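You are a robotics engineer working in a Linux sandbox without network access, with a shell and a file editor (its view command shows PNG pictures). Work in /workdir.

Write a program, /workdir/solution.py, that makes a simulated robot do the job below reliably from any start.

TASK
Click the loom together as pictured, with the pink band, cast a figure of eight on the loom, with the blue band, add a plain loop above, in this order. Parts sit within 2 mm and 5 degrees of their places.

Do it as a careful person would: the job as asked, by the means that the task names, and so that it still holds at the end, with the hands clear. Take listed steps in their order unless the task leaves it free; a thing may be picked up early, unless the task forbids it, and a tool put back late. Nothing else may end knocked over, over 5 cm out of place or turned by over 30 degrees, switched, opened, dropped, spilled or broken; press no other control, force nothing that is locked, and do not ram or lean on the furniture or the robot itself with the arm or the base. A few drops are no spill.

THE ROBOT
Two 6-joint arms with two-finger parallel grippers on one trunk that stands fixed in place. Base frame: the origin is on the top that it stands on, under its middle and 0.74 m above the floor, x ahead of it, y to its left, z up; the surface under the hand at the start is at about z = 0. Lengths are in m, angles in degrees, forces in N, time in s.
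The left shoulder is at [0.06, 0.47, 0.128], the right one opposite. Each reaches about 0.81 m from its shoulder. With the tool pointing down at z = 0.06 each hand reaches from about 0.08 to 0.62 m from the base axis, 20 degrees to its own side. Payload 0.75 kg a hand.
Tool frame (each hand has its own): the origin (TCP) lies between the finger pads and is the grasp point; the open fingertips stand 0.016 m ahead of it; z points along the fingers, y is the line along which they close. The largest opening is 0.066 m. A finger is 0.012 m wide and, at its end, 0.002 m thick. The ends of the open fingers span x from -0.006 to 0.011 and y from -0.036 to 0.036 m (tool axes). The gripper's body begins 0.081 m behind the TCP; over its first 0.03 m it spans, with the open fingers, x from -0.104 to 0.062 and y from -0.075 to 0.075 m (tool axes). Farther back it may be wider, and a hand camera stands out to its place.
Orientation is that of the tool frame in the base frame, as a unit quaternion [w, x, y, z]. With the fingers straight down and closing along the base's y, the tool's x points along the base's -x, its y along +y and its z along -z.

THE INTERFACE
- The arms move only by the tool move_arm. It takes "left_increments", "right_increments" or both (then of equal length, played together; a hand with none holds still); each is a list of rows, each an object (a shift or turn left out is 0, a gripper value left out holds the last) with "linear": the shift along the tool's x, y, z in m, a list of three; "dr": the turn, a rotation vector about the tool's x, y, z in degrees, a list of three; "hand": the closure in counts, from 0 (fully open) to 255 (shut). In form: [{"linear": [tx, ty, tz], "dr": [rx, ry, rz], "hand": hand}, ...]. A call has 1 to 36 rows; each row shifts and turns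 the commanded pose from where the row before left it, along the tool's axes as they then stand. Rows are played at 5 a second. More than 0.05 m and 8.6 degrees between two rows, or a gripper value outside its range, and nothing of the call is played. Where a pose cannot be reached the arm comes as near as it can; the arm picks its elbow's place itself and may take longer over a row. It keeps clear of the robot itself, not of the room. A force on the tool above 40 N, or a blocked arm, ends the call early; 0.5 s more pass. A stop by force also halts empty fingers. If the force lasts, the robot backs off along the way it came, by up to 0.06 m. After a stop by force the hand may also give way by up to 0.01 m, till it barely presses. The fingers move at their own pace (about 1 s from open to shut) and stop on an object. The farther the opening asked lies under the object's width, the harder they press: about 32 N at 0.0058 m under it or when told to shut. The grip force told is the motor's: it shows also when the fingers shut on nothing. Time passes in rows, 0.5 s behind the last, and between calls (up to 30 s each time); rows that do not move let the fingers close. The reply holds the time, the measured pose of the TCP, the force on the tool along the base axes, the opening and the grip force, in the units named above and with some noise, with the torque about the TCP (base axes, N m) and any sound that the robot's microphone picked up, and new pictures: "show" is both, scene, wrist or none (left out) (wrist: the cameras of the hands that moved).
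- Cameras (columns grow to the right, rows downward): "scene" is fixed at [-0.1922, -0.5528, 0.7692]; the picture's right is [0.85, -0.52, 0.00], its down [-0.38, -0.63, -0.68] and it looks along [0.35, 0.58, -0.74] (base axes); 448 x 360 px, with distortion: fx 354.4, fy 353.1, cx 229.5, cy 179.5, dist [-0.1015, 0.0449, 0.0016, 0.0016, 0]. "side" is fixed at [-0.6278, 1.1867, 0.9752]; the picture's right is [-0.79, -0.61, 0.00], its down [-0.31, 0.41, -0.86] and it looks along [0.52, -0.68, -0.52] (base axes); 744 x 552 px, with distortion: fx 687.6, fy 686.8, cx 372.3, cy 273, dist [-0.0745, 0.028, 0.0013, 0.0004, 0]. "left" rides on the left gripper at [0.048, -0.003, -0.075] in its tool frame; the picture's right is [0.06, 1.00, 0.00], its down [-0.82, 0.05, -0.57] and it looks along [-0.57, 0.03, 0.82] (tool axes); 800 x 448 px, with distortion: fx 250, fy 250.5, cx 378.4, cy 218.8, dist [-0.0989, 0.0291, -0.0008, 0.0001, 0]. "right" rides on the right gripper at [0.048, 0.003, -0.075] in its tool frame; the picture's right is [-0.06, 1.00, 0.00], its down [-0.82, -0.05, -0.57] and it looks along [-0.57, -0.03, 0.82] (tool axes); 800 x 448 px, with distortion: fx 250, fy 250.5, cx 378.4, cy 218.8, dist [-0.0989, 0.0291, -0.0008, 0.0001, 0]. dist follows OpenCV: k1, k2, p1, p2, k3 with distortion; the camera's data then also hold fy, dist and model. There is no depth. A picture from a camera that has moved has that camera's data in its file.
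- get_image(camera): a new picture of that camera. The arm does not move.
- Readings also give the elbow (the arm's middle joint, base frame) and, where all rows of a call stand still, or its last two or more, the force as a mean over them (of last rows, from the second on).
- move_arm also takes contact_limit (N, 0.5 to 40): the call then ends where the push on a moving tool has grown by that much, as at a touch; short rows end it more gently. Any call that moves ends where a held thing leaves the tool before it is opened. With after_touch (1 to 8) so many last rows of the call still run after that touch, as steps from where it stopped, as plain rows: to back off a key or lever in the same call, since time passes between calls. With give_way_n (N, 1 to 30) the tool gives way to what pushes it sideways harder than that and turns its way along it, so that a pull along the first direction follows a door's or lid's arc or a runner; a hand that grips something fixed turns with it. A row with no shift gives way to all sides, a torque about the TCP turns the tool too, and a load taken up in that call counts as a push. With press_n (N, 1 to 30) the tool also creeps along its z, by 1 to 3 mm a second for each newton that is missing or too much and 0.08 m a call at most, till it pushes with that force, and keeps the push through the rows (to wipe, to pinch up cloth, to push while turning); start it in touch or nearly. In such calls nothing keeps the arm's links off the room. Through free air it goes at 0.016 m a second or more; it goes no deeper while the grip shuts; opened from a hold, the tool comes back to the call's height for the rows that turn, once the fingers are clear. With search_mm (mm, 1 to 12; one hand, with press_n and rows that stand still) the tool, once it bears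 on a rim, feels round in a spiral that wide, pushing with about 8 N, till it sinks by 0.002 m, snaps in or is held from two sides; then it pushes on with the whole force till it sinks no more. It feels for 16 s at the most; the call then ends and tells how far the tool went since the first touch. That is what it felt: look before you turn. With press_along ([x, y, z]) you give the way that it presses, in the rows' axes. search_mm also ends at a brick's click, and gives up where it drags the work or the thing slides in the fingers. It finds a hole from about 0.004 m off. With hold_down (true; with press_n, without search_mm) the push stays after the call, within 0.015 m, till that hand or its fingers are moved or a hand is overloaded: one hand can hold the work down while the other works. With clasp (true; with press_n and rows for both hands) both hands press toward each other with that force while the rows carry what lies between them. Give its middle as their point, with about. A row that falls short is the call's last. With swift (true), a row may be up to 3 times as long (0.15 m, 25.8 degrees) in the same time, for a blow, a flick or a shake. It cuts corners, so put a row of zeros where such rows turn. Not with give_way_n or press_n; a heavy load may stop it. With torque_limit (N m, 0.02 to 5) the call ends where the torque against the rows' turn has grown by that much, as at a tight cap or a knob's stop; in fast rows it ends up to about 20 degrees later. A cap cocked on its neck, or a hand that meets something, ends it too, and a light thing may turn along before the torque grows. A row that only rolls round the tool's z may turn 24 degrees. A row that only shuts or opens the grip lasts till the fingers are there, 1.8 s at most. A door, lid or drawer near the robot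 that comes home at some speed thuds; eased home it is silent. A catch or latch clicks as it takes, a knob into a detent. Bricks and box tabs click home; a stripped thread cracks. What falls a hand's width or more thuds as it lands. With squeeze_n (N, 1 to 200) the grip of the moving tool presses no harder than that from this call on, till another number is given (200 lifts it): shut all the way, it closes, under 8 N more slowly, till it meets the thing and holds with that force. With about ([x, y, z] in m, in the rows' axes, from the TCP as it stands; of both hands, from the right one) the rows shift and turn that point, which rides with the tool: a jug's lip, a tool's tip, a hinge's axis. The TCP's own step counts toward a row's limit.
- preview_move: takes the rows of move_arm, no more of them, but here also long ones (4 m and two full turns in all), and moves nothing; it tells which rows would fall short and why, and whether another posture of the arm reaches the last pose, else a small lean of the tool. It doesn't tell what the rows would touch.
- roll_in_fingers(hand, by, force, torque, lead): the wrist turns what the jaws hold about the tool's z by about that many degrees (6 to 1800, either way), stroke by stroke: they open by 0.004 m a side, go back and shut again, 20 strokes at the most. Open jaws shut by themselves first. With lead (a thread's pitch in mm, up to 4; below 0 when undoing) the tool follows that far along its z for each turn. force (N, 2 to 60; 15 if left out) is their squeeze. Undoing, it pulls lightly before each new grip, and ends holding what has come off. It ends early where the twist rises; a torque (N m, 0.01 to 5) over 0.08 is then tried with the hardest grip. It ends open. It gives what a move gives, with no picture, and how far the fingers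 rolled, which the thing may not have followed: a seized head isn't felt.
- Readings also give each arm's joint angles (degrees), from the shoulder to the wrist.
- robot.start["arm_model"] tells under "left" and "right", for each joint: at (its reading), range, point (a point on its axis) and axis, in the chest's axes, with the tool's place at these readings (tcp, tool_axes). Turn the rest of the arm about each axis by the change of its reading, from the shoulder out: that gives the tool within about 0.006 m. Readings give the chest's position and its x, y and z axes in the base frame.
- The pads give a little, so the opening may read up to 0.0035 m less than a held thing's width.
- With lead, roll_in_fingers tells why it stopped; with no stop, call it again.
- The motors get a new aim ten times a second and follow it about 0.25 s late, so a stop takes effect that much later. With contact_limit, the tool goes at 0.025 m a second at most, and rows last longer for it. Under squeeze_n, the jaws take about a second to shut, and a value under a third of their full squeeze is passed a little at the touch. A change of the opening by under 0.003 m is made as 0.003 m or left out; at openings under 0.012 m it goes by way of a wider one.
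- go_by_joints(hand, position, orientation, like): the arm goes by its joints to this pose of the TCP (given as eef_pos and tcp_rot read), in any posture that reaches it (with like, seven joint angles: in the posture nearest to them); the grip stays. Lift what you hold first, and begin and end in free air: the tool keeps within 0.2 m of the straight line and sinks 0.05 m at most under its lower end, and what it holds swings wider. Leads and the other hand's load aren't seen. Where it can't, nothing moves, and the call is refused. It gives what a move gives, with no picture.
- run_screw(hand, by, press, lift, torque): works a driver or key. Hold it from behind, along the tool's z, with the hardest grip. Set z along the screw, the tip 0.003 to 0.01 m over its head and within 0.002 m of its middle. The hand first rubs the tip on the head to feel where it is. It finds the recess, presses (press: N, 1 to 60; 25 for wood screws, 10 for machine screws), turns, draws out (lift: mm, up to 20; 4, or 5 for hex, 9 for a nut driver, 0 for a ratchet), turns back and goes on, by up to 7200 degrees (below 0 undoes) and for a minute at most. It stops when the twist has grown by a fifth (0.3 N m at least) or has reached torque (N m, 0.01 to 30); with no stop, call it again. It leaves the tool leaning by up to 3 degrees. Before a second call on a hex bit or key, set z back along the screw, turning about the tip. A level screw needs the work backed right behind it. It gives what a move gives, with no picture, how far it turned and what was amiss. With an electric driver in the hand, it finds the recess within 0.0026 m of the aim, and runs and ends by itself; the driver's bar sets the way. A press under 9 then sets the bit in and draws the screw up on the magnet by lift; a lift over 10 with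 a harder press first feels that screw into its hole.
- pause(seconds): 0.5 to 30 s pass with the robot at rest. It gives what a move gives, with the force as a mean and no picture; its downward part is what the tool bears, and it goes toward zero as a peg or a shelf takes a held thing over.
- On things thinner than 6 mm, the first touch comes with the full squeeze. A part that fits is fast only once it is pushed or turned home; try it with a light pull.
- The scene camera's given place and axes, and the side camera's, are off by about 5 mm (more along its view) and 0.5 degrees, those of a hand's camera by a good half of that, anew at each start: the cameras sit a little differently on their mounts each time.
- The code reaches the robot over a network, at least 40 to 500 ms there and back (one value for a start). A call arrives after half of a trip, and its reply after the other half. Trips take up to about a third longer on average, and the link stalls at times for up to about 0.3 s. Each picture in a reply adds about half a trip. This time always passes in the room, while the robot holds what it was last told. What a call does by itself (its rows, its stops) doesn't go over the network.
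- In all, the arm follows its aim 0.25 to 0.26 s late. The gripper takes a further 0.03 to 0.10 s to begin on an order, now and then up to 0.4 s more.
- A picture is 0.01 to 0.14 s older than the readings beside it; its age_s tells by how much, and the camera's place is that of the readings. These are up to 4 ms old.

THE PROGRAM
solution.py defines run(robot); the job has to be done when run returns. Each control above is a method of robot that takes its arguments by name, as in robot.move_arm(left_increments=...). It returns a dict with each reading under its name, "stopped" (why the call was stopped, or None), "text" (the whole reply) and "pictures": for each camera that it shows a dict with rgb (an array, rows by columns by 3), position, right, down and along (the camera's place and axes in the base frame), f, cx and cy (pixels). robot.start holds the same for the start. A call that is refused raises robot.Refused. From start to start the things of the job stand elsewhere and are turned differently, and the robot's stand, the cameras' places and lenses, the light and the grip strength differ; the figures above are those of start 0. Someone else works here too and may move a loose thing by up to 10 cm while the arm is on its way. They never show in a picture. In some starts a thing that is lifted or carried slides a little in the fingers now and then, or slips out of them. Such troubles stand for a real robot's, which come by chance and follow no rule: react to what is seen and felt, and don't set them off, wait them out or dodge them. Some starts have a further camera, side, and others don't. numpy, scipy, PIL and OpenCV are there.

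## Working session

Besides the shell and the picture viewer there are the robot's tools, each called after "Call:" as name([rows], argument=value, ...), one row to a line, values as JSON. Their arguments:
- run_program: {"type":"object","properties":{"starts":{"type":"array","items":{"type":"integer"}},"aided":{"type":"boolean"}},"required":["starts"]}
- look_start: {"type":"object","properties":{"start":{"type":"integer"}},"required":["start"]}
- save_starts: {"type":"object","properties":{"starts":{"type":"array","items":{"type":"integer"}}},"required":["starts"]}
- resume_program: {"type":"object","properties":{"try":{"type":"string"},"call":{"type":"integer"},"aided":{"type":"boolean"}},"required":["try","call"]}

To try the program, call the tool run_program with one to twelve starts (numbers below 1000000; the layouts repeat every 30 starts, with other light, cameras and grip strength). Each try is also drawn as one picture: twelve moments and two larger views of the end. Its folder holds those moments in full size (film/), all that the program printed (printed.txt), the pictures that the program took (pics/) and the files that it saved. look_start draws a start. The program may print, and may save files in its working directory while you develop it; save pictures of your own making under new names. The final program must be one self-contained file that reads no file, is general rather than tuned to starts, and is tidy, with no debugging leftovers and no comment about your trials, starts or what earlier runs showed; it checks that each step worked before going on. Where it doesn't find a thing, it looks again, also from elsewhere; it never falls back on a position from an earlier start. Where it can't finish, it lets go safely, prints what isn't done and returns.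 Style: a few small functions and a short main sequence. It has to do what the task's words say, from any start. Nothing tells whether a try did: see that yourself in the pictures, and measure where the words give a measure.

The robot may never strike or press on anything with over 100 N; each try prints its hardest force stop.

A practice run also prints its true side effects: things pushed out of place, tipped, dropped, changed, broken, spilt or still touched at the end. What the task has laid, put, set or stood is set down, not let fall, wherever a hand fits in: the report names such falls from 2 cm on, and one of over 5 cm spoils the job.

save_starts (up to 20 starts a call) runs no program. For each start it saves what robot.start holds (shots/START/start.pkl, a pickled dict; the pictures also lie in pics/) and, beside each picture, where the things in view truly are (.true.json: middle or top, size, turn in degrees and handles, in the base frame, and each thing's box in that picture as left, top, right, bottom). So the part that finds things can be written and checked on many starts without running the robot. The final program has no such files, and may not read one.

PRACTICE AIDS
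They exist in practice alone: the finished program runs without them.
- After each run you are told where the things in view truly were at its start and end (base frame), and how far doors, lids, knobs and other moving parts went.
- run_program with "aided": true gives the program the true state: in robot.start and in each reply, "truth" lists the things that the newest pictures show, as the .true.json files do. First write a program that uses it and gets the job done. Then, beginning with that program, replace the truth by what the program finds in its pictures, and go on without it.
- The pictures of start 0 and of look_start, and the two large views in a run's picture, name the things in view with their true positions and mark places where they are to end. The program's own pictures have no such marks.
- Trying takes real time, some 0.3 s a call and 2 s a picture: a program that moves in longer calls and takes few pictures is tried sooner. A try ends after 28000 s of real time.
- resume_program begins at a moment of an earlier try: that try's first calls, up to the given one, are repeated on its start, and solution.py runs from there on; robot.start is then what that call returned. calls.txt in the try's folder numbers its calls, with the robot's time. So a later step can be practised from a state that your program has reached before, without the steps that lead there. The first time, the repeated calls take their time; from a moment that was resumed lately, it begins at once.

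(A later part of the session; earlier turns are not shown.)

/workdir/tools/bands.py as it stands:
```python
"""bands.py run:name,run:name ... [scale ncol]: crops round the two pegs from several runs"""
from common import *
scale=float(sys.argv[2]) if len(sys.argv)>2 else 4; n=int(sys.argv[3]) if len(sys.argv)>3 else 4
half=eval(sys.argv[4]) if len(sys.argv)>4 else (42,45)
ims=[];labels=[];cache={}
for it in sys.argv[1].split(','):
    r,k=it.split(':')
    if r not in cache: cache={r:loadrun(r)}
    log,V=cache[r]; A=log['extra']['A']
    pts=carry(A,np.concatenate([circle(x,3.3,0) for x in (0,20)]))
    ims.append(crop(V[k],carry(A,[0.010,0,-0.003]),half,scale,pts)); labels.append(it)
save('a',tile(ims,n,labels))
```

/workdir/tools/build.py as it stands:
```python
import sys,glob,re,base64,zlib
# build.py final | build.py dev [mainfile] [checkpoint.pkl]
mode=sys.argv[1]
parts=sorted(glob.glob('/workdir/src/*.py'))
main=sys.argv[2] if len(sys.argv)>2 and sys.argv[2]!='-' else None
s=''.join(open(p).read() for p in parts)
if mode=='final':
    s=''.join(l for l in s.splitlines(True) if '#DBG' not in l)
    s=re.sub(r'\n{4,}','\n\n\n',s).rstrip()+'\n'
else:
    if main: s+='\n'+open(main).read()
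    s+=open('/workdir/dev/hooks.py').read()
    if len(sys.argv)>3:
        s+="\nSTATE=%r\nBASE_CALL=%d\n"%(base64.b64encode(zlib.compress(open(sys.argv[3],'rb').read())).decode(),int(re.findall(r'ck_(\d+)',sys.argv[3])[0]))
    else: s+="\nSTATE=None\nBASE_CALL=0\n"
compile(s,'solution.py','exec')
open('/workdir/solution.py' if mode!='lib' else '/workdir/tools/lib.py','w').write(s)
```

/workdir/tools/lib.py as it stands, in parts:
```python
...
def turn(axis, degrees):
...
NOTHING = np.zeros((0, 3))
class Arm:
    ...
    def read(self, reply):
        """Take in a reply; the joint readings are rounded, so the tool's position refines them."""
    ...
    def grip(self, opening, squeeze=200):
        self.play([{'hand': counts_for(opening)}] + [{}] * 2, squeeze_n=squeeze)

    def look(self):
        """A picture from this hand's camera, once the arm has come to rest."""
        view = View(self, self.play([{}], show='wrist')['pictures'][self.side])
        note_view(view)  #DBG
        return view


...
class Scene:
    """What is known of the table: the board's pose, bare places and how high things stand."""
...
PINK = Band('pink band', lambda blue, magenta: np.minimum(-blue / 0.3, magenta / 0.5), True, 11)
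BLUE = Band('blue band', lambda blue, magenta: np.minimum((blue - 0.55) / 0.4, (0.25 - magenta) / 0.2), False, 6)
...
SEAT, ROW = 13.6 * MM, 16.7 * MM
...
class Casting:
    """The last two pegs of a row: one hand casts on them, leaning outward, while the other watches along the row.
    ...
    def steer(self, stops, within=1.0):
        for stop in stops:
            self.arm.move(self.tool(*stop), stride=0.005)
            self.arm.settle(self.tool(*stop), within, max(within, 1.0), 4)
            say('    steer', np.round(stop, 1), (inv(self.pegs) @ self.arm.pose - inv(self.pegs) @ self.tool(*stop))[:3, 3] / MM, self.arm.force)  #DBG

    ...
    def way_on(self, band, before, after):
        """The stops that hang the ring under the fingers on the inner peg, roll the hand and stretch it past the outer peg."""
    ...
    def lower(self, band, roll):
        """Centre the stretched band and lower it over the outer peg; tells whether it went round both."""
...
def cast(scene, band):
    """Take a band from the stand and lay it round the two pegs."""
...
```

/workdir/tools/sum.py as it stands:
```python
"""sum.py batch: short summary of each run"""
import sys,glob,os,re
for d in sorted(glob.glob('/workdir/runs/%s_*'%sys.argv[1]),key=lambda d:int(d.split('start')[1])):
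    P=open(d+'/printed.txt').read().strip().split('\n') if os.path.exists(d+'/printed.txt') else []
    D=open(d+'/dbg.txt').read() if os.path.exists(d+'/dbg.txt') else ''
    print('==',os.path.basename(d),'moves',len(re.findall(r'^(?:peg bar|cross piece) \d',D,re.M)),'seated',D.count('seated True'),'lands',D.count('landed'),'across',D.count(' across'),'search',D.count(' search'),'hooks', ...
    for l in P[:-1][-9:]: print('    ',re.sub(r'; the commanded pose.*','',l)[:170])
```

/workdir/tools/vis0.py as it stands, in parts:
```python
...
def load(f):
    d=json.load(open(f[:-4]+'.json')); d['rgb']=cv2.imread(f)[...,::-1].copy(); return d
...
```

Call:
run_program(starts=[1,2,4,7,10,12,14,15,16,18], aided=true)

```text
start 1: the program ran to its end; ended at 1258 s after 673 calls; force stops 0; side effects: none; picture: runs/047_start1/film.png
truly, at the start (base frame, m): cross piece middle [0.207, -0.308, 0.005], turned 66.0 degrees; cross piece middle [0.272, -0.407, 0.005], turned -111.0 degrees; cross piece middle [0.301, -0.509, 0.005], turned -59.0 degrees; cross piece middle [0.023, -0.247, 0.005], turned 26.0 degrees; peg bar middle [0.132, 0.087, 0.004], turned -156.0 degrees; peg bar middle [0.317, 0.18, 0.004], turned 170.0 degrees; peg bar middle [0.108, -0.13, 0.004], turned -57.0 degrees; peg bar middle [0.331, 0.072, 0.004], turned 157.0 degrees; loom board middle [0.235, -0.13, 0.009], turned -90.0 degrees; cast-on chart middle [0.499, -0.35, 0.089], turned -90.0 degrees; notebook middle [0.535, -0.69, 0.007], turned -82.0 degrees
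truly, at the end (base frame, m): 
TROUBLE 277 a cross piece did not snap in w=0.0000
TROUBLE 512 a cross piece was missed w=0.0057
Stopped, as no cross piece is within reach. Not done: cross piece 4, peg bar 1, peg bar 2, peg bar 3, peg bar 4, the pink figure of eight, the blue loop.
cpu 123 calls 673 t 1258

start 2: the program ran to its end; ended at 1428 s after 1148 calls; force stops 0; side effects: none; picture: runs/047_start2/film.png
truly, at the start (base frame, m): cross piece middle [0.1, -0.345, 0.005], turned 169.0 degrees; cross piece middle [0.136, 0.032, 0.005], turned -2.0 degrees; cross piece middle [0.282, -0.235, 0.005], turned -80.0 degrees; cross piece middle [0.079, -0.181, 0.005], turned 95.0 degrees; peg bar middle [0.287, 0.38, 0.004], turned -67.0 degrees; peg bar middle [0.218, 0.236, 0.004], turned -6.0 degrees; peg bar middle [0.157, 0.352, 0.004], turned -2.0 degrees; peg bar middle [0.377, 0.269, 0.004], turned -149.0 degrees; loom board middle [0.235, 0.02, 0.009], turned -90.0 degrees; cast-on chart middle [0.499, -0.2, 0.089], turned -90.0 degrees; leaflet middle [0.555, 0.193, 0.133], turned -92.0 degrees
truly, at the end (base frame, m): cross piece middle [0.235, -0.07, 0.019], turned 90.0 degrees; cross piece middle [0.235, 0.11, 0.019], turned -90.0 degrees; cross piece middle [0.235, -0.01, 0.019], turned -90.0 degrees; cross piece middle [0.235, 0.05, 0.019], turned 90.0 degrees; peg bar middle [0.252, -0.04, 0.026], turned -90.0 degrees; peg bar middle [0.218, -0.04, 0.026], turned -90.0 degrees; peg bar middle [0.252, 0.08, 0.026], turned -90.0 degrees; peg bar middle [0.218, 0.08, 0.026], turned -90.0 degrees; pink band middle [0.251, -0.081, 0.027]; loom board middle [0.235, 0.02, 0.009], turned -90.0 degrees; blue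 band middle [0.251, -0.08, 0.031]; notebook middle [0.535, -0.54, 0.007], turned -82.0 degrees; cast-on chart middle [0.499, -0.2, 0.089], turned -90.0 degrees; leaflet middle [0.555, 0.193, 0.133], turned -92.0 degrees
cpu 74 calls 1148 t 1428

start 4: the program ran to its end; ended at 1562 s after 1054 calls; force stops 0; side effects: none; picture: runs/047_start4/film.png
truly, at the start (base frame, m): cross piece middle [0.109, -0.275, 0.005], turned -168.0 degrees; cross piece middle [0.325, -0.079, 0.005], turned -87.0 degrees; cross piece middle [0.387, 0.051, 0.005], turned -165.0 degrees; cross piece middle [0.358, -0.15, 0.005], turned 139.0 degrees; peg bar middle [0.235, 0.34, 0.004], turned -115.0 degrees; peg bar middle [0.381, 0.211, 0.004], turned 111.0 degrees; peg bar middle [0.111, 0.2, 0.004], turned -3.0 degrees; peg bar middle [0.236, 0.221, 0.004], turned -24.0 degrees; loom board middle [0.235, 0.02, 0.009], turned -90.0 degrees; cast-on chart middle [0.499, -0.2, 0.089], turned -90.0 degrees; leaflet middle [0.542, 0.216, 0.133], turned -89.0 degrees
truly, at the end (base frame, m): cross piece middle [0.235, -0.07, 0.019], turned -90.0 degrees; cross piece middle [0.235, 0.05, 0.019], turned -90.0 degrees; cross piece middle [0.235, 0.11, 0.019], turned -90.0 degrees; cross piece middle [0.235, -0.01, 0.019], turned 90.0 degrees; peg bar middle [0.218, 0.08, 0.026], turned -90.0 degrees; peg bar middle [0.218, -0.04, 0.026], turned -90.0 degrees; peg bar middle [0.252, -0.04, 0.026], turned -90.0 degrees; peg bar middle [0.252, 0.08, 0.026], turned -90.0 degrees; pink band middle [0.252, -0.081, 0.025]; loom board middle [0.235, 0.02, 0.009], turned -90.0 degrees; blue band middle [0.252, -0.08, 0.03]; notebook middle [0.535, -0.54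, 0.007], turned -82.0 degrees; cast-on chart middle [0.499, -0.2, 0.089], turned -90.0 degrees; leaflet middle [0.542, 0.216, 0.133], turned -89.0 degrees
cpu 75 calls 1054 t 1562

start 7: the program ran to its end; ended at 1642 s after 1071 calls; force stops 0; side effects: none; picture: runs/047_start7/film.png
truly, at the start (base frame, m): cross piece middle [0.171, -0.223, 0.005], turned -178.0 degrees; cross piece middle [0.117, -0.347, 0.005], turned -79.0 degrees; cross piece middle [0.322, -0.272, 0.005], turned -39.0 degrees; cross piece middle [0.364, 0.039, 0.005], turned 118.0 degrees; peg bar middle [0.151, 0.063, 0.004], turned 28.0 degrees; peg bar middle [0.185, 0.221, 0.004], turned 73.0 degrees; peg bar middle [0.33, 0.158, 0.004], turned 137.0 degrees; peg bar middle [0.167, -0.115, 0.004], turned 90.0 degrees; loom board middle [0.285, -0.08, 0.009], turned -90.0 degrees; cast-on chart middle [0.549, -0.3, 0.089], turned -90.0 degrees; leaflet middle [0.548, 0.187, 0.133], turned -79.0 degrees; notebook middle [0.585, -0.64, 0.007], turned -82.0 degrees
truly, at the end (base frame, m): cross piece middle [0.285, 0.01, 0.019], turned -90.0 degrees; cross piece middle [0.285, -0.17, 0.019], turned -90.0 degrees; cross piece middle [0.285, -0.05, 0.019], turned -90.0 degrees; cross piece middle [0.285, -0.11, 0.019], turned 90.0 degrees; peg bar middle [0.302, -0.02, 0.026], turned -90.0 degrees; peg bar middle [0.268, -0.02, 0.026], turned -90.0 degrees; peg bar middle [0.302, -0.14, 0.026], turned -90.0 degrees; peg bar middle [0.268, -0.14, 0.026], turned -90.0 degrees; pink band middle [0.301, -0.181, 0.026]; loom board middle [0.285, -0.08, 0.009], turned -90.0 degrees; cast-on chart middle [0.549, -0.3, 0.089], turned -90.0 degrees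; notebook middle [0.585, -0.64, 0.007], turned -82.0 degrees; leaflet middle [0.548, 0.187, 0.133], turned -79.0 degrees
TROUBLE 332 a cross piece was missed w=0.0260
Stopped, as the blue band is not in the stand. Not done: the blue loop.
cpu 74 calls 1071 t 1642

start 10: the program ran to its end; ended at 1796 s after 1146 calls; force stops 0; side effects: none; picture: runs/047_start10/film.png
truly, at the start (base frame, m): cross piece middle [0.296, -0.178, 0.005], turned -109.0 degrees; cross piece middle [0.391, -0.088, 0.005], turned 1.0 degrees; cross piece middle [0.207, -0.291, 0.005], turned -25.0 degrees; cross piece middle [0.41, -0.022, 0.005], turned 135.0 degrees; peg bar middle [0.164, 0.223, 0.004], turned -75.0 degrees; peg bar middle [0.354, 0.087, 0.004], turned -101.0 degrees; peg bar middle [0.334, 0.334, 0.004], turned -118.0 degrees; peg bar middle [0.245, 0.333, 0.004], turned 69.0 degrees; loom board middle [0.285, 0.07, 0.009], turned -90.0 degrees; cast-on chart middle [0.549, -0.15, 0.089], turned -90.0 degrees; leaflet middle [0.547, 0.279, 0.133], turned -79.0 degrees
truly, at the end (base frame, m): cross piece middle [0.285, 0.16, 0.019], turned -90.0 degrees; cross piece middle [0.285, 0.04, 0.019], turned 90.0 degrees; cross piece middle [0.285, 0.1, 0.019], turned -90.0 degrees; cross piece middle [0.285, -0.02, 0.019], turned 90.0 degrees; peg bar middle [0.302, 0.13, 0.026], turned -90.0 degrees; peg bar middle [0.268, 0.01, 0.026], turned -90.0 degrees; peg bar middle [0.302, 0.01, 0.026], turned -90.0 degrees; peg bar middle [0.268, 0.13, 0.026], turned -90.0 degrees; pink band middle [0.302, -0.031, 0.025]; loom board middle [0.285, 0.07, 0.009], turned -90.0 degrees; blue band middle [0.302, -0.03, 0.032]; leaflet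 middle [0.547, 0.279, 0.133], turned -79.0 degrees; notebook middle [0.585, -0.49, 0.007], turned -82.0 degrees
TROUBLE 479 a cross piece was not where it had been w=0.0658
cpu 86 calls 1146 t 1796

start 12: the program ran to its end; ended at 1406 s after 1072 calls; force stops 0; side effects: none; picture: runs/047_start12/film.png
truly, at the start (base frame, m): cross piece middle [0.206, 0.004, 0.005], turned 58.0 degrees; cross piece middle [0.186, -0.378, 0.005], turned -145.0 degrees; cross piece middle [0.416, -0.206, 0.005], turned 84.0 degrees; cross piece middle [0.112, -0.136, 0.005], turned -131.0 degrees; peg bar middle [0.077, 0.181, 0.004], turned -108.0 degrees; peg bar middle [0.384, 0.067, 0.004], turned -18.0 degrees; peg bar middle [0.446, -0.061, 0.004], turned -101.0 degrees; peg bar middle [0.414, 0.281, 0.004], turned -51.0 degrees; loom board middle [0.285, -0.03, 0.009], turned -90.0 degrees; leaflet middle [0.592, 0.209, 0.133], turned -87.0 degrees; cast-on chart middle [0.549, -0.25, 0.089], turned -90.0 degrees
truly, at the end (base frame, m): cross piece middle [0.285, 0.06, 0.019], turned 90.0 degrees; cross piece middle [0.285, -0.12, 0.019], turned -90.0 degrees; cross piece middle [0.285, -0.06, 0.019], turned 90.0 degrees; cross piece middle [0.285, 0.0, 0.019], turned -90.0 degrees; peg bar middle [0.302, 0.03, 0.026], turned -90.0 degrees; peg bar middle [0.268, 0.03, 0.026], turned -90.0 degrees; peg bar middle [0.302, -0.09, 0.026], turned -90.0 degrees; peg bar middle [0.268, -0.09, 0.026], turned -90.0 degrees; pink band middle [0.302, -0.131, 0.025]; loom board middle [0.285, -0.03, 0.009], turned -90.0 degrees; blue band middle [0.302, -0.13, 0.03]; cast-on chart middle [0.549, -0.25, 0.089], turned -90.0 degrees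; notebook middle [0.585, -0.59, 0.007], turned -82.0 degrees; leaflet middle [0.592, 0.209, 0.133], turned -87.0 degrees
TROUBLE 486 the left arm was stopped (stopped in row 6 (left hand): the held thing left the tool; the commanded pose is now the measured one) w=0.0000
cpu 79 calls 1072 t 1406

start 14: the program ran to its end; ended at 1154 s after 955 calls; force stops 0; side effects: none; picture: runs/047_start14/film.png
truly, at the start (base frame, m): cross piece middle [0.183, -0.298, 0.005], turned -114.0 degrees; cross piece middle [0.181, -0.39, 0.005], turned 98.0 degrees; cross piece middle [0.315, -0.347, 0.005], turned -9.0 degrees; cross piece middle [0.149, 0.005, 0.005], turned 56.0 degrees; peg bar middle [0.231, 0.132, 0.004], turned 176.0 degrees; peg bar middle [0.1, 0.146, 0.004], turned 156.0 degrees; peg bar middle [0.416, 0.001, 0.004], turned -89.0 degrees; peg bar middle [0.309, 0.275, 0.004], turned -139.0 degrees; loom board middle [0.235, -0.08, 0.009], turned -90.0 degrees; cast-on chart middle [0.499, -0.3, 0.089], turned -90.0 degrees; leaflet middle [0.568, 0.078, 0.133], turned -89.0 degrees
truly, at the end (base frame, m): cross piece middle [0.235, -0.05, 0.019], turned -90.0 degrees; cross piece middle [0.235, -0.17, 0.019], turned 90.0 degrees; cross piece middle [0.235, 0.01, 0.019], turned -90.0 degrees; cross piece middle [0.235, -0.11, 0.019], turned 90.0 degrees; peg bar middle [0.218, -0.14, 0.026], turned -90.0 degrees; peg bar middle [0.218, -0.02, 0.026], turned -90.0 degrees; peg bar middle [0.252, -0.02, 0.026], turned -90.0 degrees; peg bar middle [0.252, -0.14, 0.026], turned -90.0 degrees; pink band middle [0.252, -0.181, 0.027]; loom board middle [0.235, -0.08, 0.009], turned -90.0 degrees; blue band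 middle [0.252, -0.18, 0.03]; cast-on chart middle [0.499, -0.3, 0.089], turned -90.0 degrees; notebook middle [0.535, -0.64, 0.007], turned -82.0 degrees
cpu 63 calls 955 t 1154

start 15: the program ran to its end; ended at 1860 s after 1392 calls; force stops 0; side effects: none; picture: runs/047_start15/film.png
truly, at the start (base frame, m): cross piece middle [0.139, -0.165, 0.005], turned 12.0 degrees; cross piece middle [0.216, -0.316, 0.005], turned 180.0 degrees; cross piece middle [0.076, -0.178, 0.005], turned -95.0 degrees; cross piece middle [0.279, -0.196, 0.005], turned -50.0 degrees; peg bar middle [0.026, 0.167, 0.004], turned -11.0 degrees; peg bar middle [0.268, 0.194, 0.004], turned -93.0 degrees; peg bar middle [0.251, 0.404, 0.004], turned 135.0 degrees; peg bar middle [0.123, -0.062, 0.004], turned -85.0 degrees; loom board middle [0.185, 0.02, 0.009], turned -90.0 degrees; cast-on chart middle [0.449, -0.2, 0.089], turned -90.0 degrees; leaflet middle [0.489, 0.265, 0.133], turned -85.0 degrees
truly, at the end (base frame, m): cross piece middle [0.185, 0.11, 0.019], turned 90.0 degrees; cross piece middle [0.185, 0.05, 0.019], turned -90.0 degrees; cross piece middle [0.185, -0.01, 0.019], turned -90.0 degrees; cross piece middle [0.185, -0.07, 0.019], turned -90.0 degrees; peg bar middle [0.168, 0.08, 0.026], turned -90.0 degrees; peg bar middle [0.202, 0.08, 0.026], turned -90.0 degrees; peg bar middle [0.202, -0.04, 0.026], turned -90.0 degrees; peg bar middle [0.168, -0.04, 0.026], turned 90.0 degrees; pink band middle [0.202, -0.081, 0.026]; loom board middle [0.185, 0.02, 0.009], turned -90.0 degrees; blue band middle [0.202, -0.08, 0.03]; notebook middle [0.485, -0.54, 0.007], turned -82.0 degrees; leaflet middle [0.489, 0.265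, 0.133], turned -85.0 degrees; cast-on chart middle [0.449, -0.2, 0.089], turned -90.0 degrees
TROUBLE 727 a peg bar was missed w=0.0339
TROUBLE 1009 the right arm was stopped (stopped in row 7 (right hand): the held thing left the tool; the commanded pose is now the measured one) w=0.0154
TROUBLE 1073 a peg bar was missed w=0.0339
cpu 114 calls 1392 t 1859

start 16: the program ran to its end; ended at 1710 s after 1286 calls; force stops 0; side effects: none; picture: runs/047_start16/film.png
truly, at the start (base frame, m): cross piece middle [0.239, -0.378, 0.005], turned -147.0 degrees; cross piece middle [0.201, -0.092, 0.005], turned -123.0 degrees; cross piece middle [0.075, -0.14, 0.005], turned 27.0 degrees; cross piece middle [0.338, -0.208, 0.005], turned -89.0 degrees; peg bar middle [0.026, 0.102, 0.004], turned 161.0 degrees; peg bar middle [0.342, 0.136, 0.004], turned 102.0 degrees; peg bar middle [0.308, 0.261, 0.004], turned -166.0 degrees; peg bar middle [0.099, 0.191, 0.004], turned 140.0 degrees; loom board middle [0.285, -0.03, 0.009], turned -90.0 degrees; leaflet middle [0.556, 0.153, 0.133], turned -92.0 degrees; cast-on chart middle [0.549, -0.25, 0.089], turned -90.0 degrees
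truly, at the end (base frame, m): cross piece middle [0.285, -0.12, 0.019], turned -90.0 degrees; cross piece middle [0.285, 0.06, 0.019], turned -90.0 degrees; cross piece middle [0.285, 0.0, 0.019], turned 90.0 degrees; cross piece middle [0.285, -0.06, 0.019], turned -90.0 degrees; peg bar middle [0.018, 0.105, 0.005], turned 160.0 degrees; peg bar middle [0.268, 0.03, 0.026], turned -90.0 degrees; peg bar middle [0.302, 0.03, 0.026], turned -90.0 degrees; peg bar middle [0.302, -0.09, 0.026], turned -90.0 degrees; loom board middle [0.285, -0.03, 0.009], turned -90.0 degrees; cast-on chart middle [0.549, -0.25, 0.089], turned -90.0 degrees; notebook middle [0.585, -0.59, 0.007], turned -82.0 degrees
TROUBLE 678 a peg bar was missed w=0.0339
TROUBLE 754 a peg bar was missed w=0.0339
TROUBLE 827 a peg bar was missed w=0.0339
TROUBLE 898 a peg bar was missed w=0.0339
TROUBLE 974 a peg bar was missed w=0.0339
TROUBLE 1221 a peg bar was missed w=0.0339
TROUBLE 1286 a peg bar was missed w=0.0339
Traceback (most recent call last):
  File "solution.py", line 1445, in advance
    (click_in if count == 1 else put_down)(scene, arm, part, grip, pick(scene, arm, part, grip), goal)
                                                                   ~~~~^^^^^^^^^^^^^^^^^^^^^^^^
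  File "solution.py", line 1291, in pick
    raise Trouble('a %s was missed' % part.name)
<run_path>.Trouble: a peg bar was missed

During handling of the above exception, another exception occurred:

Traceback (most recent call last):
  File "solution.py", line 1765, in run
    try: _run(SPY)
         ~~~~^^^^^
  File "solution.py", line 1691, in run
    step(scene, *details)
    ~~~~^^^^^^^^^^^^^^^^^
  File "solution.py", line 1468, in fill_seat
    if advance(scene, *choice):
       ~~~~~~~^^^^^^^^^^^^^^^^
  File "solution.py", line 1447, in advance
    trouble_seen(scene, arm, __import__('sys').exc_info()[1])  #DBG
    ~~~~~~~~~~~~^^^^^^^^^^^^^^^^^^^^^^^^^^^^^^^^^^^^^^^^^^^^^
  File "solution.py", line 1710, in trouble_seen
    if EXTRA['troubles'] > 6: raise SystemExit('too many troubles')
                              ^^^^^^^^^^^^^^^^^^^^^^^^^^^^^^^^^^^^^
SystemExit: too many troubles
CRASH
cpu 140 calls 1286 t 1710

start 18: the program ran to its end; ended at 1398 s after 929 calls; force stops 0; side effects: none; picture: runs/047_start18/film.png
truly, at the start (base frame, m): cross piece middle [0.271, -0.286, 0.005], turned -59.0 degrees; cross piece middle [0.086, -0.324, 0.005], turned 20.0 degrees; cross piece middle [0.309, -0.062, 0.005], turned -13.0 degrees; cross piece middle [0.237, -0.393, 0.005], turned 47.0 degrees; peg bar middle [0.317, 0.126, 0.004], turned -102.0 degrees; peg bar middle [0.075, 0.223, 0.004], turned 148.0 degrees; peg bar middle [0.215, 0.275, 0.004], turned 150.0 degrees; peg bar middle [0.173, 0.113, 0.004], turned -155.0 degrees; loom board middle [0.235, -0.08, 0.009], turned -90.0 degrees; leaflet middle [0.526, 0.13, 0.133], turned -88.0 degrees; cast-on chart middle [0.499, -0.3, 0.089], turned -90.0 degrees
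truly, at the end (base frame, m): cross piece middle [0.235, -0.05, 0.019], turned -90.0 degrees; cross piece middle [0.235, -0.17, 0.019], turned -90.0 degrees; cross piece middle [0.235, 0.01, 0.019], turned -90.0 degrees; cross piece middle [0.235, -0.11, 0.019], turned 90.0 degrees; peg bar middle [0.218, -0.02, 0.026], turned -90.0 degrees; peg bar middle [0.252, -0.02, 0.026], turned -90.0 degrees; peg bar middle [0.252, -0.14, 0.026], turned -90.0 degrees; peg bar middle [0.218, -0.14, 0.026], turned -90.0 degrees; pink band middle [0.252, -0.181, 0.025]; loom board middle [0.235, -0.08, 0.009], turned -90.0 degrees; blue band middle [0.251, -0.18, 0.03]; cast-on chart middle [0.499, -0.3, 0.089], turned -90.0 degrees; notebook middle [0.535, -0.64, 0.007], turned -82.0 degrees
cpu 66 calls 929 t 1398
```

```bash
cd /workdir && python tools/sum.py 047 | grep == ; L=""; for s in 2 4 7 10 12 14 15 18; do for b in pink blue; do k=$(grep "hooked.*$b" runs/047_start$s/dbg.txt | tail -1 | awk '{print $2}'); [ -n "$k" ] && L="$L,047_start$s:$k"; done; done; python tools/bands.py ${L:1} 3.2 6 "(34,46)"
```

```text
== 047_start1 moves 5 seated 3 lands 4 across 0 search 20 hooks 0 cpu 123 calls 673 t 1258
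== 047_start2 moves 14 seated 7 lands 18 across 4 search 2 hooks 2 cpu 74 calls 1148 t 1428
== 047_start4 moves 14 seated 8 lands 8 across 3 search 2 hooks 2 cpu 75 calls 1054 t 1562
== 047_start7 moves 16 seated 8 lands 9 across 2 search 3 hooks 1 cpu 74 calls 1071 t 1642
== 047_start10 moves 16 seated 8 lands 10 across 4 search 3 hooks 2 cpu 86 calls 1146 t 1796
== 047_start12 moves 13 seated 8 lands 10 across 0 search 3 hooks 3 cpu 79 calls 1072 t 1406
== 047_start14 moves 13 seated 6 lands 9 across 0 search 2 hooks 2 cpu 63 calls 955 t 1154
== 047_start15 moves 19 seated 8 lands 10 across 7 search 5 hooks 2 cpu 114 calls 1392 t 1859
== 047_start16 moves 19 seated 6 lands 7 across 7 search 9 hooks 0 cpu 140 calls 1286 t 1710
== 047_start18 moves 12 seated 7 lands 9 across 1 search 2 hooks 3 cpu 66 calls 929 t 1398
```

View /workdir/v/a.png

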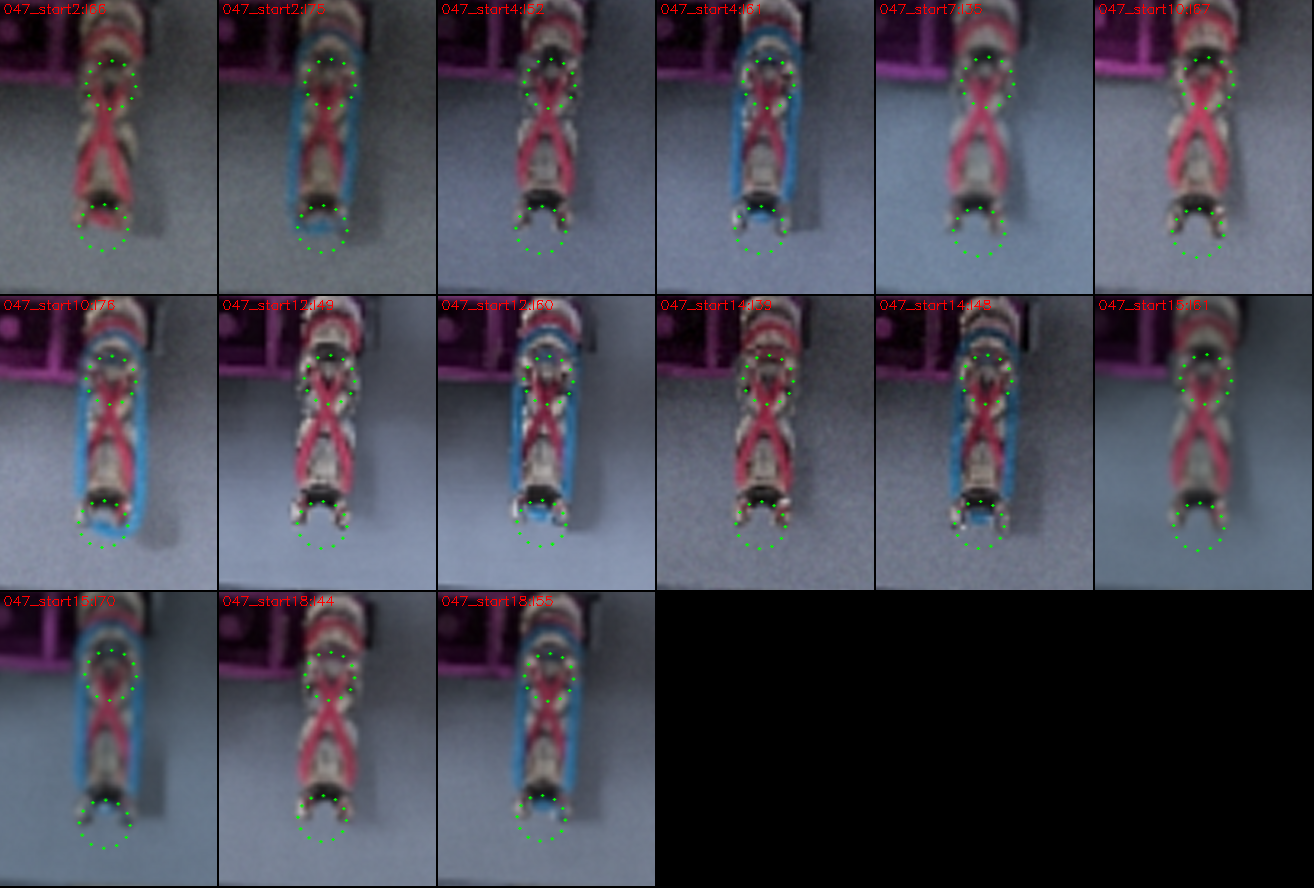

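```bash
cd /workdir && cat > tools/bz.py <<'E'
"""bz.py batch: true band heights (inner end, outer end) over the last views of each cast"""
from common import *
import re
for d in sorted(glob.glob('/workdir/runs/%s_*'%sys.argv[1]),key=lambda d:int(d.split('start')[1])):
    log=pickle.load(open(d+'/log.pkl','rb')); T=dict(log['truth']); V={v['name']:v for v in log['views']}; D=open(d+'/dbg.txt').read(); o=''
    for b in ('pink','blue'):
        m=re.findall(r'hooked (\w+) %s'%b,D)
        if not m: continue
        n=int(m[-1][1:]); o+=' | '+b
        for k in range(n-int(sys.argv[2]),n+1):
            t=[t for t in T[V['l%d'%k]['call']] if t['name']==b+' band']
            if t:
                c=np.array(t[0]['corners'])*1e3; c=c[np.argsort(-c[:,1])]
                o+=' L%.0f:%.1f/%.1f'%(c[0,1]-c[-1,1],c[:2,2].mean(),c[2:,2].mean())
    print(d.split('start')[1],o)
E
python tools/bz.py 047 6; grep "ring " runs/047_start{2,7,10,12}/dbg.txt | cut -c10-80
```

```text
1 
2  | pink L32:26.5/26.0 L30:26.0/24.5 L34:25.5/25.5 L35:26.0/28.0 L36:26.0/28.0 L41:26.0/27.5 L25:27.0/31.5 | blue L32:29.0/33.5 L32:29.0/32.0 L36:29.0/32.0 L38:28.0/29.5 L38:28.0/31.5 L43:28.0/30.5 L24:28.5/34.0
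4  | pink L30:24.5/26.0 L25:24.0/26.0 L25:24.0/26.0 L25:24.0/26.0 L25:24.0/26.0 L25:24.0/26.0 L25:24.0/26.0 | blue L29:28.5/31.5 L25:28.5/30.5 L25:28.5/30.5 L25:28.5/30.5 L25:28.5/30.5 L25:28.5/30.5 L25:28.5/30.5
7  | pink L29:26.0/26.0 L26:26.0/26.0 L26:26.0/26.0 L26:26.0/26.0 L26:26.0/26.0 L26:26.0/26.0 L26:26.0/26.0
10  | pink L30:25.0/26.0 L25:25.0/25.5 L25:25.0/25.5 L25:25.0/25.5 L25:25.0/25.5 L25:25.0/25.5 L25:25.0/25.5 | blue L31:29.0/31.5 L30:29.0/31.5 L33:28.5/31.5 L34:29.0/33.5 L36:29.0/32.5 L41:28.5/33.0 L24:29.5/35.0
12  | pink L30:24.0/27.0 L25:24.0/26.5 L25:24.0/26.5 L25:24.0/26.5 L25:24.0/26.5 L25:24.0/26.5 L25:24.0/26.5 | blue L31:29.0/33.0 L24:29.0/31.5 L24:29.0/31.5 L24:29.0/31.5 L24:29.0/31.5 L24:29.0/31.5 L24:29.0/31.5
14  | pink L30:28.5/28.5 L26:28.0/27.0 L26:28.0/27.0 L26:28.0/27.0 L26:28.0/27.0 L26:28.0/27.0 L26:28.0/27.0 | blue L28:29.0/31.0 L24:29.0/31.0 L24:29.0/31.0 L24:29.0/31.0 L24:29.0/31.0 L24:29.0/31.0 L24:29.0/31.0
15  | pink L31:27.0/26.5 L25:26.5/26.5 L25:26.5/26.5 L25:26.5/26.5 L25:26.5/26.5 L25:26.5/26.5 L25:26.5/26.5 | blue L30:30.0/31.5 L25:30.0/30.5 L25:30.0/30.5 L25:30.0/30.5 L25:30.0/30.5 L25:30.0/30.5 L25:30.0/30.5
16 
18  | pink L28:26.5/26.0 L26:26.0/26.0 L26:26.0/26.0 L26:26.0/26.0 L26:26.0/26.0 L26:26.0/26.0 L26:26.0/26.0 | blue L28:29.0/31.0 L24:29.0/31.0 L24:29.0/31.0 L24:29.0/31.0 L24:29.0/31.0 L24:29.0/31.0 L24:29.0/31.0
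start2/dbg.txt:  ring r36 0.68 [ 0.48 25.33  0.  ]
start2/dbg.txt:  ring r37 0.78 [-1.25  0.    0.  ]
start2/dbg.txt:  ring r39 0.34 [  0.5 -25.5   0. ]
start2/dbg.txt:  ring r40 0.42 [-1.  0.  0.]
start7/dbg.txt:  ring r59 0.59 [ 0.8  25.09  0.  ]
start7/dbg.txt:  ring r60 0.72 [-1.62  0.    0.  ]
start7/dbg.txt:  ring r62 0.13 [  1.32 -28.05   0.  ]
start10/dbg.txt:  ring r32 0.47 [ 0.97 24.62  0.  ]
start10/dbg.txt:  ring r33 0.71 [-1.25  0.    0.  ]
start10/dbg.txt:  ring r35 0.28 [  0.62 -27.     0.  ]
start10/dbg.txt:  ring r36 0.68 [-0.75  0.    0.  ]
start12/dbg.txt:  ring r36 0.85 [ 1.23 24.68  0.  ]
start12/dbg.txt:  ring r37 0.95 [-1.12  0.    0.  ]
start12/dbg.txt:  ring r39 0.79 [  0.71 -27.08   0.  ]
start12/dbg.txt:  ring r40 0.72 [-1.25  0.    0.  ]
```

```bash
cd /workdir && python tools/bands.py 047_start2:l60,047_start2:l61,047_start2:l64,047_start2:l65,047_start10:l70,047_start10:l71,047_start10:l74,047_start10:l75,047_start4:l46,047_start4:l47 3 5 "(42,62)"; python - <<'E'
import pickle
for s,ks in ((2,('l60','l61','l65','l69','l70')),(10,('l61','l62','l70','l71')),(4,('l46','l47')),(12,('l43','l44'))):
    log=pickle.load(open('/workdir/runs/047_start%d/log.pkl'%s,'rb')); V={v['name']:v for v in log['views']}
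    print(s,[(k,log['calls'][V[k]['call']-1][2]['right_width'],log['calls'][V[k]['call']-1][2]['right_finger_force']) for k in ks])
E
grep -A2 "ring " runs/047_start{2,4,10,12}/dbg.txt | grep down | cut -c10-100
```

```text
2 [('l60', 0.0019, 32.6), ('l61', 0.0038, 0.3), ('l65', 0.004, 0.1), ('l69', 0.0019, 32.9), ('l70', 0.0038, 0.3)]
10 [('l61', 0.0018, 32.7), ('l62', 0.0036, 0.1), ('l70', 0.0018, 33.0), ('l71', 0.0039, 0.3)]
4 [('l46', 0.0019, 32.8), ('l47', 0.0037, 0.1)]
12 [('l43', 0.0019, 32.4), ('l44', 0.0036, 0.1)]
start2/dbg.txt-  down 2 [-0.24  0.82 -0.59] [-0.2   0.55  0.04] [-1.3 -2.4  0.9]
start2/dbg.txt-  down 6 [ 0.38  0.66 -0.69] [ 0.17 -0.13  0.04] [-1.7 -2.  -0.3]
start4/dbg.txt-  down 2 [ 0.    1.18 -1.58] [-0.33  0.46 -0.13] [-3.3 -5.3  2.4]
start4/dbg.txt-  down 4 [0.43 0.41 0.54] [-0.28  0.22  0.78] [-1.3 -1.5  0.6]
start4/dbg.txt-  down 3 [-0.68  0.03  0.08] [ 0.5  -0.38  0.37] [-0.9 -1.8  1.3]
start10/dbg.txt-  down 3 [-0.35 -0.53  0.44] [-0.24  0.13  0.16] [-1.7 -1.4  0.7]
start10/dbg.txt-  down 3 [-0.43 -0.58  0.04] [ 0.07 -0.51 -0.1 ] [1.5 1.1 1.3]
start12/dbg.txt-  down 2 [-0.75 -0.19 -0.13] [-0.48  0.56  0.03] [-2.4 -2.8  0.8]
start12/dbg.txt-  down 3 [-1.24 -0.59 -1.23] [-0.9   0.76  0.21] [-3.3 -4.1  0.2]
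```

View /workdir/v/a.png

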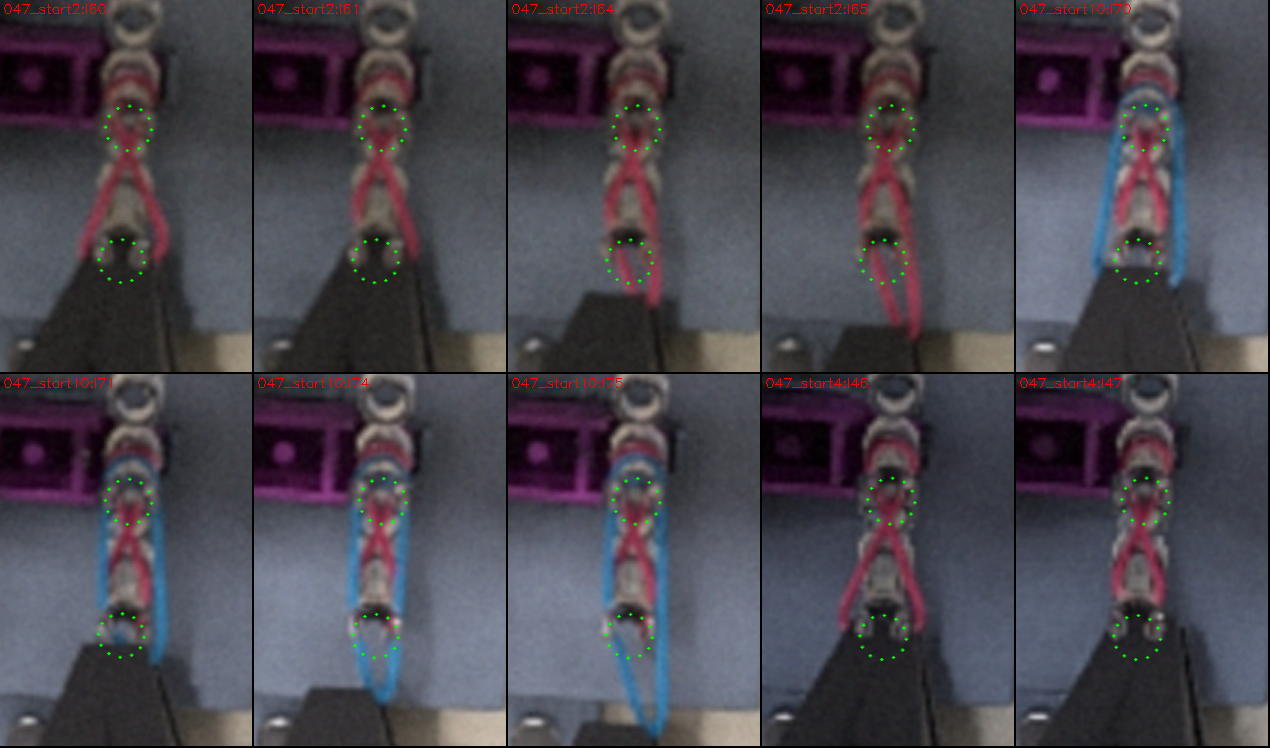

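```bash
cd /workdir && grep "ck \|band right" runs/047_start2/dbg.txt | tail -6; grep "band right" runs/047_start{10,4,7,12,14,15,18}/dbg.txt | grep pink | cut -c10-60; cat > dev/m18.py <<'E'
def length(view, band):
    t = [t for t in SPY.truth if t['name'] == band.name]
    if not t: return None
    c = np.array(t[0]['corners']) * 1e3; c = c[np.argsort(-c[:, 1])]
    return 'L%.0f:%.1f/%.1f' % (c[0, 1] - c[-1, 1], c[:2, 2].mean(), c[2:, 2].mean())
def release(self, band, roll):
    self.arm.grip(0.004); self.arm.load = NOTHING
    print(band.name, 'open', length(self.watcher.look(), band))
    for x, y, r in TRY:
        self.steer([(x, y, -band.depth, roll + r)], 2.0)
        print(x, y, r, length(self.watcher.look(), band), VIEWS[-1].name)
    self.steer([(40, 0, 20, roll)], 3.0)
    print('up', length(self.watcher.look(), band))
Casting.release = release
TRY = [(31, 0, 0), (31, 6, 0), (31, 12, 0), (31, -6, 0), (31, -12, 0), (33, 0, 0), (33, 0, 0.2), (33, 0, -0.2), (40, 0, 0)]
def run(robot):
    scene = Scene(robot)
    scene.casting = c = Casting(scene, scene.arms[1], ROW, turn('y', 45), 15, -180); EXTRA['A'] = c.pegs
    for before in (0,):
        stops = c.way_on(PINK, 0, 1); c.steer(stops[1:], 1.2)
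        if c.lower(PINK, 1): c.release(PINK, 1)
    cast(scene, BLUE)
E
```

```text
  ck before the pink figure of eight 1005
pink band right 15 -180 [ 16.7 -90. ]
  ck band in hand 1029
  ck before the blue loop 1075
blue band right 15 -180 [ 16.7 -90. ]
  ck band in hand 1108
start10/dbg.txt:pink band right 15 -180 [ 16.7 -90.
start4/dbg.txt:pink band right 15 -180 [ 16.7 -90. 
start7/dbg.txt:pink band right 0 -180 [ 16.7 -90. ]
start12/dbg.txt:pink band right 15 -180 [ 16.7 -90.
start14/dbg.txt:pink band right 0 -180 [ 16.7 -90. 
start15/dbg.txt:pink band right 15 -180 [ 16.7 -90.
start18/dbg.txt:pink band right 0 -180 [ 16.7 -90. 
```

```bash
cd /workdir && python tools/build.py dev dev/m18.py runs/047_start2/ck_1029.pkl && echo ok
```

```text
ok
```

Call:
resume_program(try="047_start2", call=1029, aided=true)

```text
start 2: the program ran to its end; ended at 1470 s after 147 calls; force stops 0; side effects: none; picture: runs/048_start2/film.png
truly, at the start (base frame, m): cross piece middle [0.1, -0.345, 0.005], turned 169.0 degrees; cross piece middle [0.136, 0.032, 0.005], turned -2.0 degrees; cross piece middle [0.282, -0.235, 0.005], turned -80.0 degrees; cross piece middle [0.079, -0.181, 0.005], turned 95.0 degrees; peg bar middle [0.287, 0.38, 0.004], turned -67.0 degrees; peg bar middle [0.218, 0.236, 0.004], turned -6.0 degrees; peg bar middle [0.157, 0.352, 0.004], turned -2.0 degrees; peg bar middle [0.377, 0.269, 0.004], turned -149.0 degrees; loom board middle [0.235, 0.02, 0.009], turned -90.0 degrees; cast-on chart middle [0.499, -0.2, 0.089], turned -90.0 degrees; leaflet middle [0.555, 0.193, 0.133], turned -92.0 degrees
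truly, at the end (base frame, m): cross piece middle [0.235, -0.07, 0.019], turned 90.0 degrees; cross piece middle [0.235, 0.11, 0.019], turned -90.0 degrees; cross piece middle [0.235, -0.01, 0.019], turned -90.0 degrees; cross piece middle [0.235, 0.05, 0.019], turned 90.0 degrees; peg bar middle [0.252, -0.04, 0.026], turned -90.0 degrees; peg bar middle [0.218, -0.04, 0.026], turned -90.0 degrees; peg bar middle [0.252, 0.08, 0.026], turned -90.0 degrees; peg bar middle [0.218, 0.08, 0.026], turned -90.0 degrees; pink band middle [0.251, -0.081, 0.026]; loom board middle [0.235, 0.02, 0.009], turned -90.0 degrees; blue band middle [0.251, -0.08, 0.029]; cast-on chart middle [0.499, -0.2, 0.089], turned -90.0 degrees; leaflet middle [0.555, 0.193, 0.133], turned -92.0 degrees
pink band open L31:26.5/25.5
31 0 0 L33:26.0/26.5 l6
31 6 0 L32:26.0/27.5 l7
31 12 0 L33:27.0/29.0 l8
31 -6 0 L33:26.5/27.5 l9
31 -12 0 L25:26.5/26.5 l10
33 0 0 L25:26.5/26.5 l11
33 0 0.2 L25:26.5/26.5 l12
33 0 -0.2 L25:26.5/26.5 l13
40 0 0 L25:26.5/26.5 l14
up L25:26.5/26.5
blue band open L24:28.0/30.5
31 0 0 L24:28.0/30.5 l20
31 6 0 L24:28.0/30.5 l21
31 12 0 L24:28.0/30.5 l22
31 -6 0 L24:28.0/30.5 l23
31 -12 0 L24:28.0/30.5 l24
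33 0 0 L24:28.0/30.5 l25
33 0 0.2 L24:28.0/30.5 l26
33 0 -0.2 L24:28.0/30.5 l27
40 0 0 L24:28.0/30.5 l28
up L24:28.0/30.5
cpu 3 calls 147 t 1470
```

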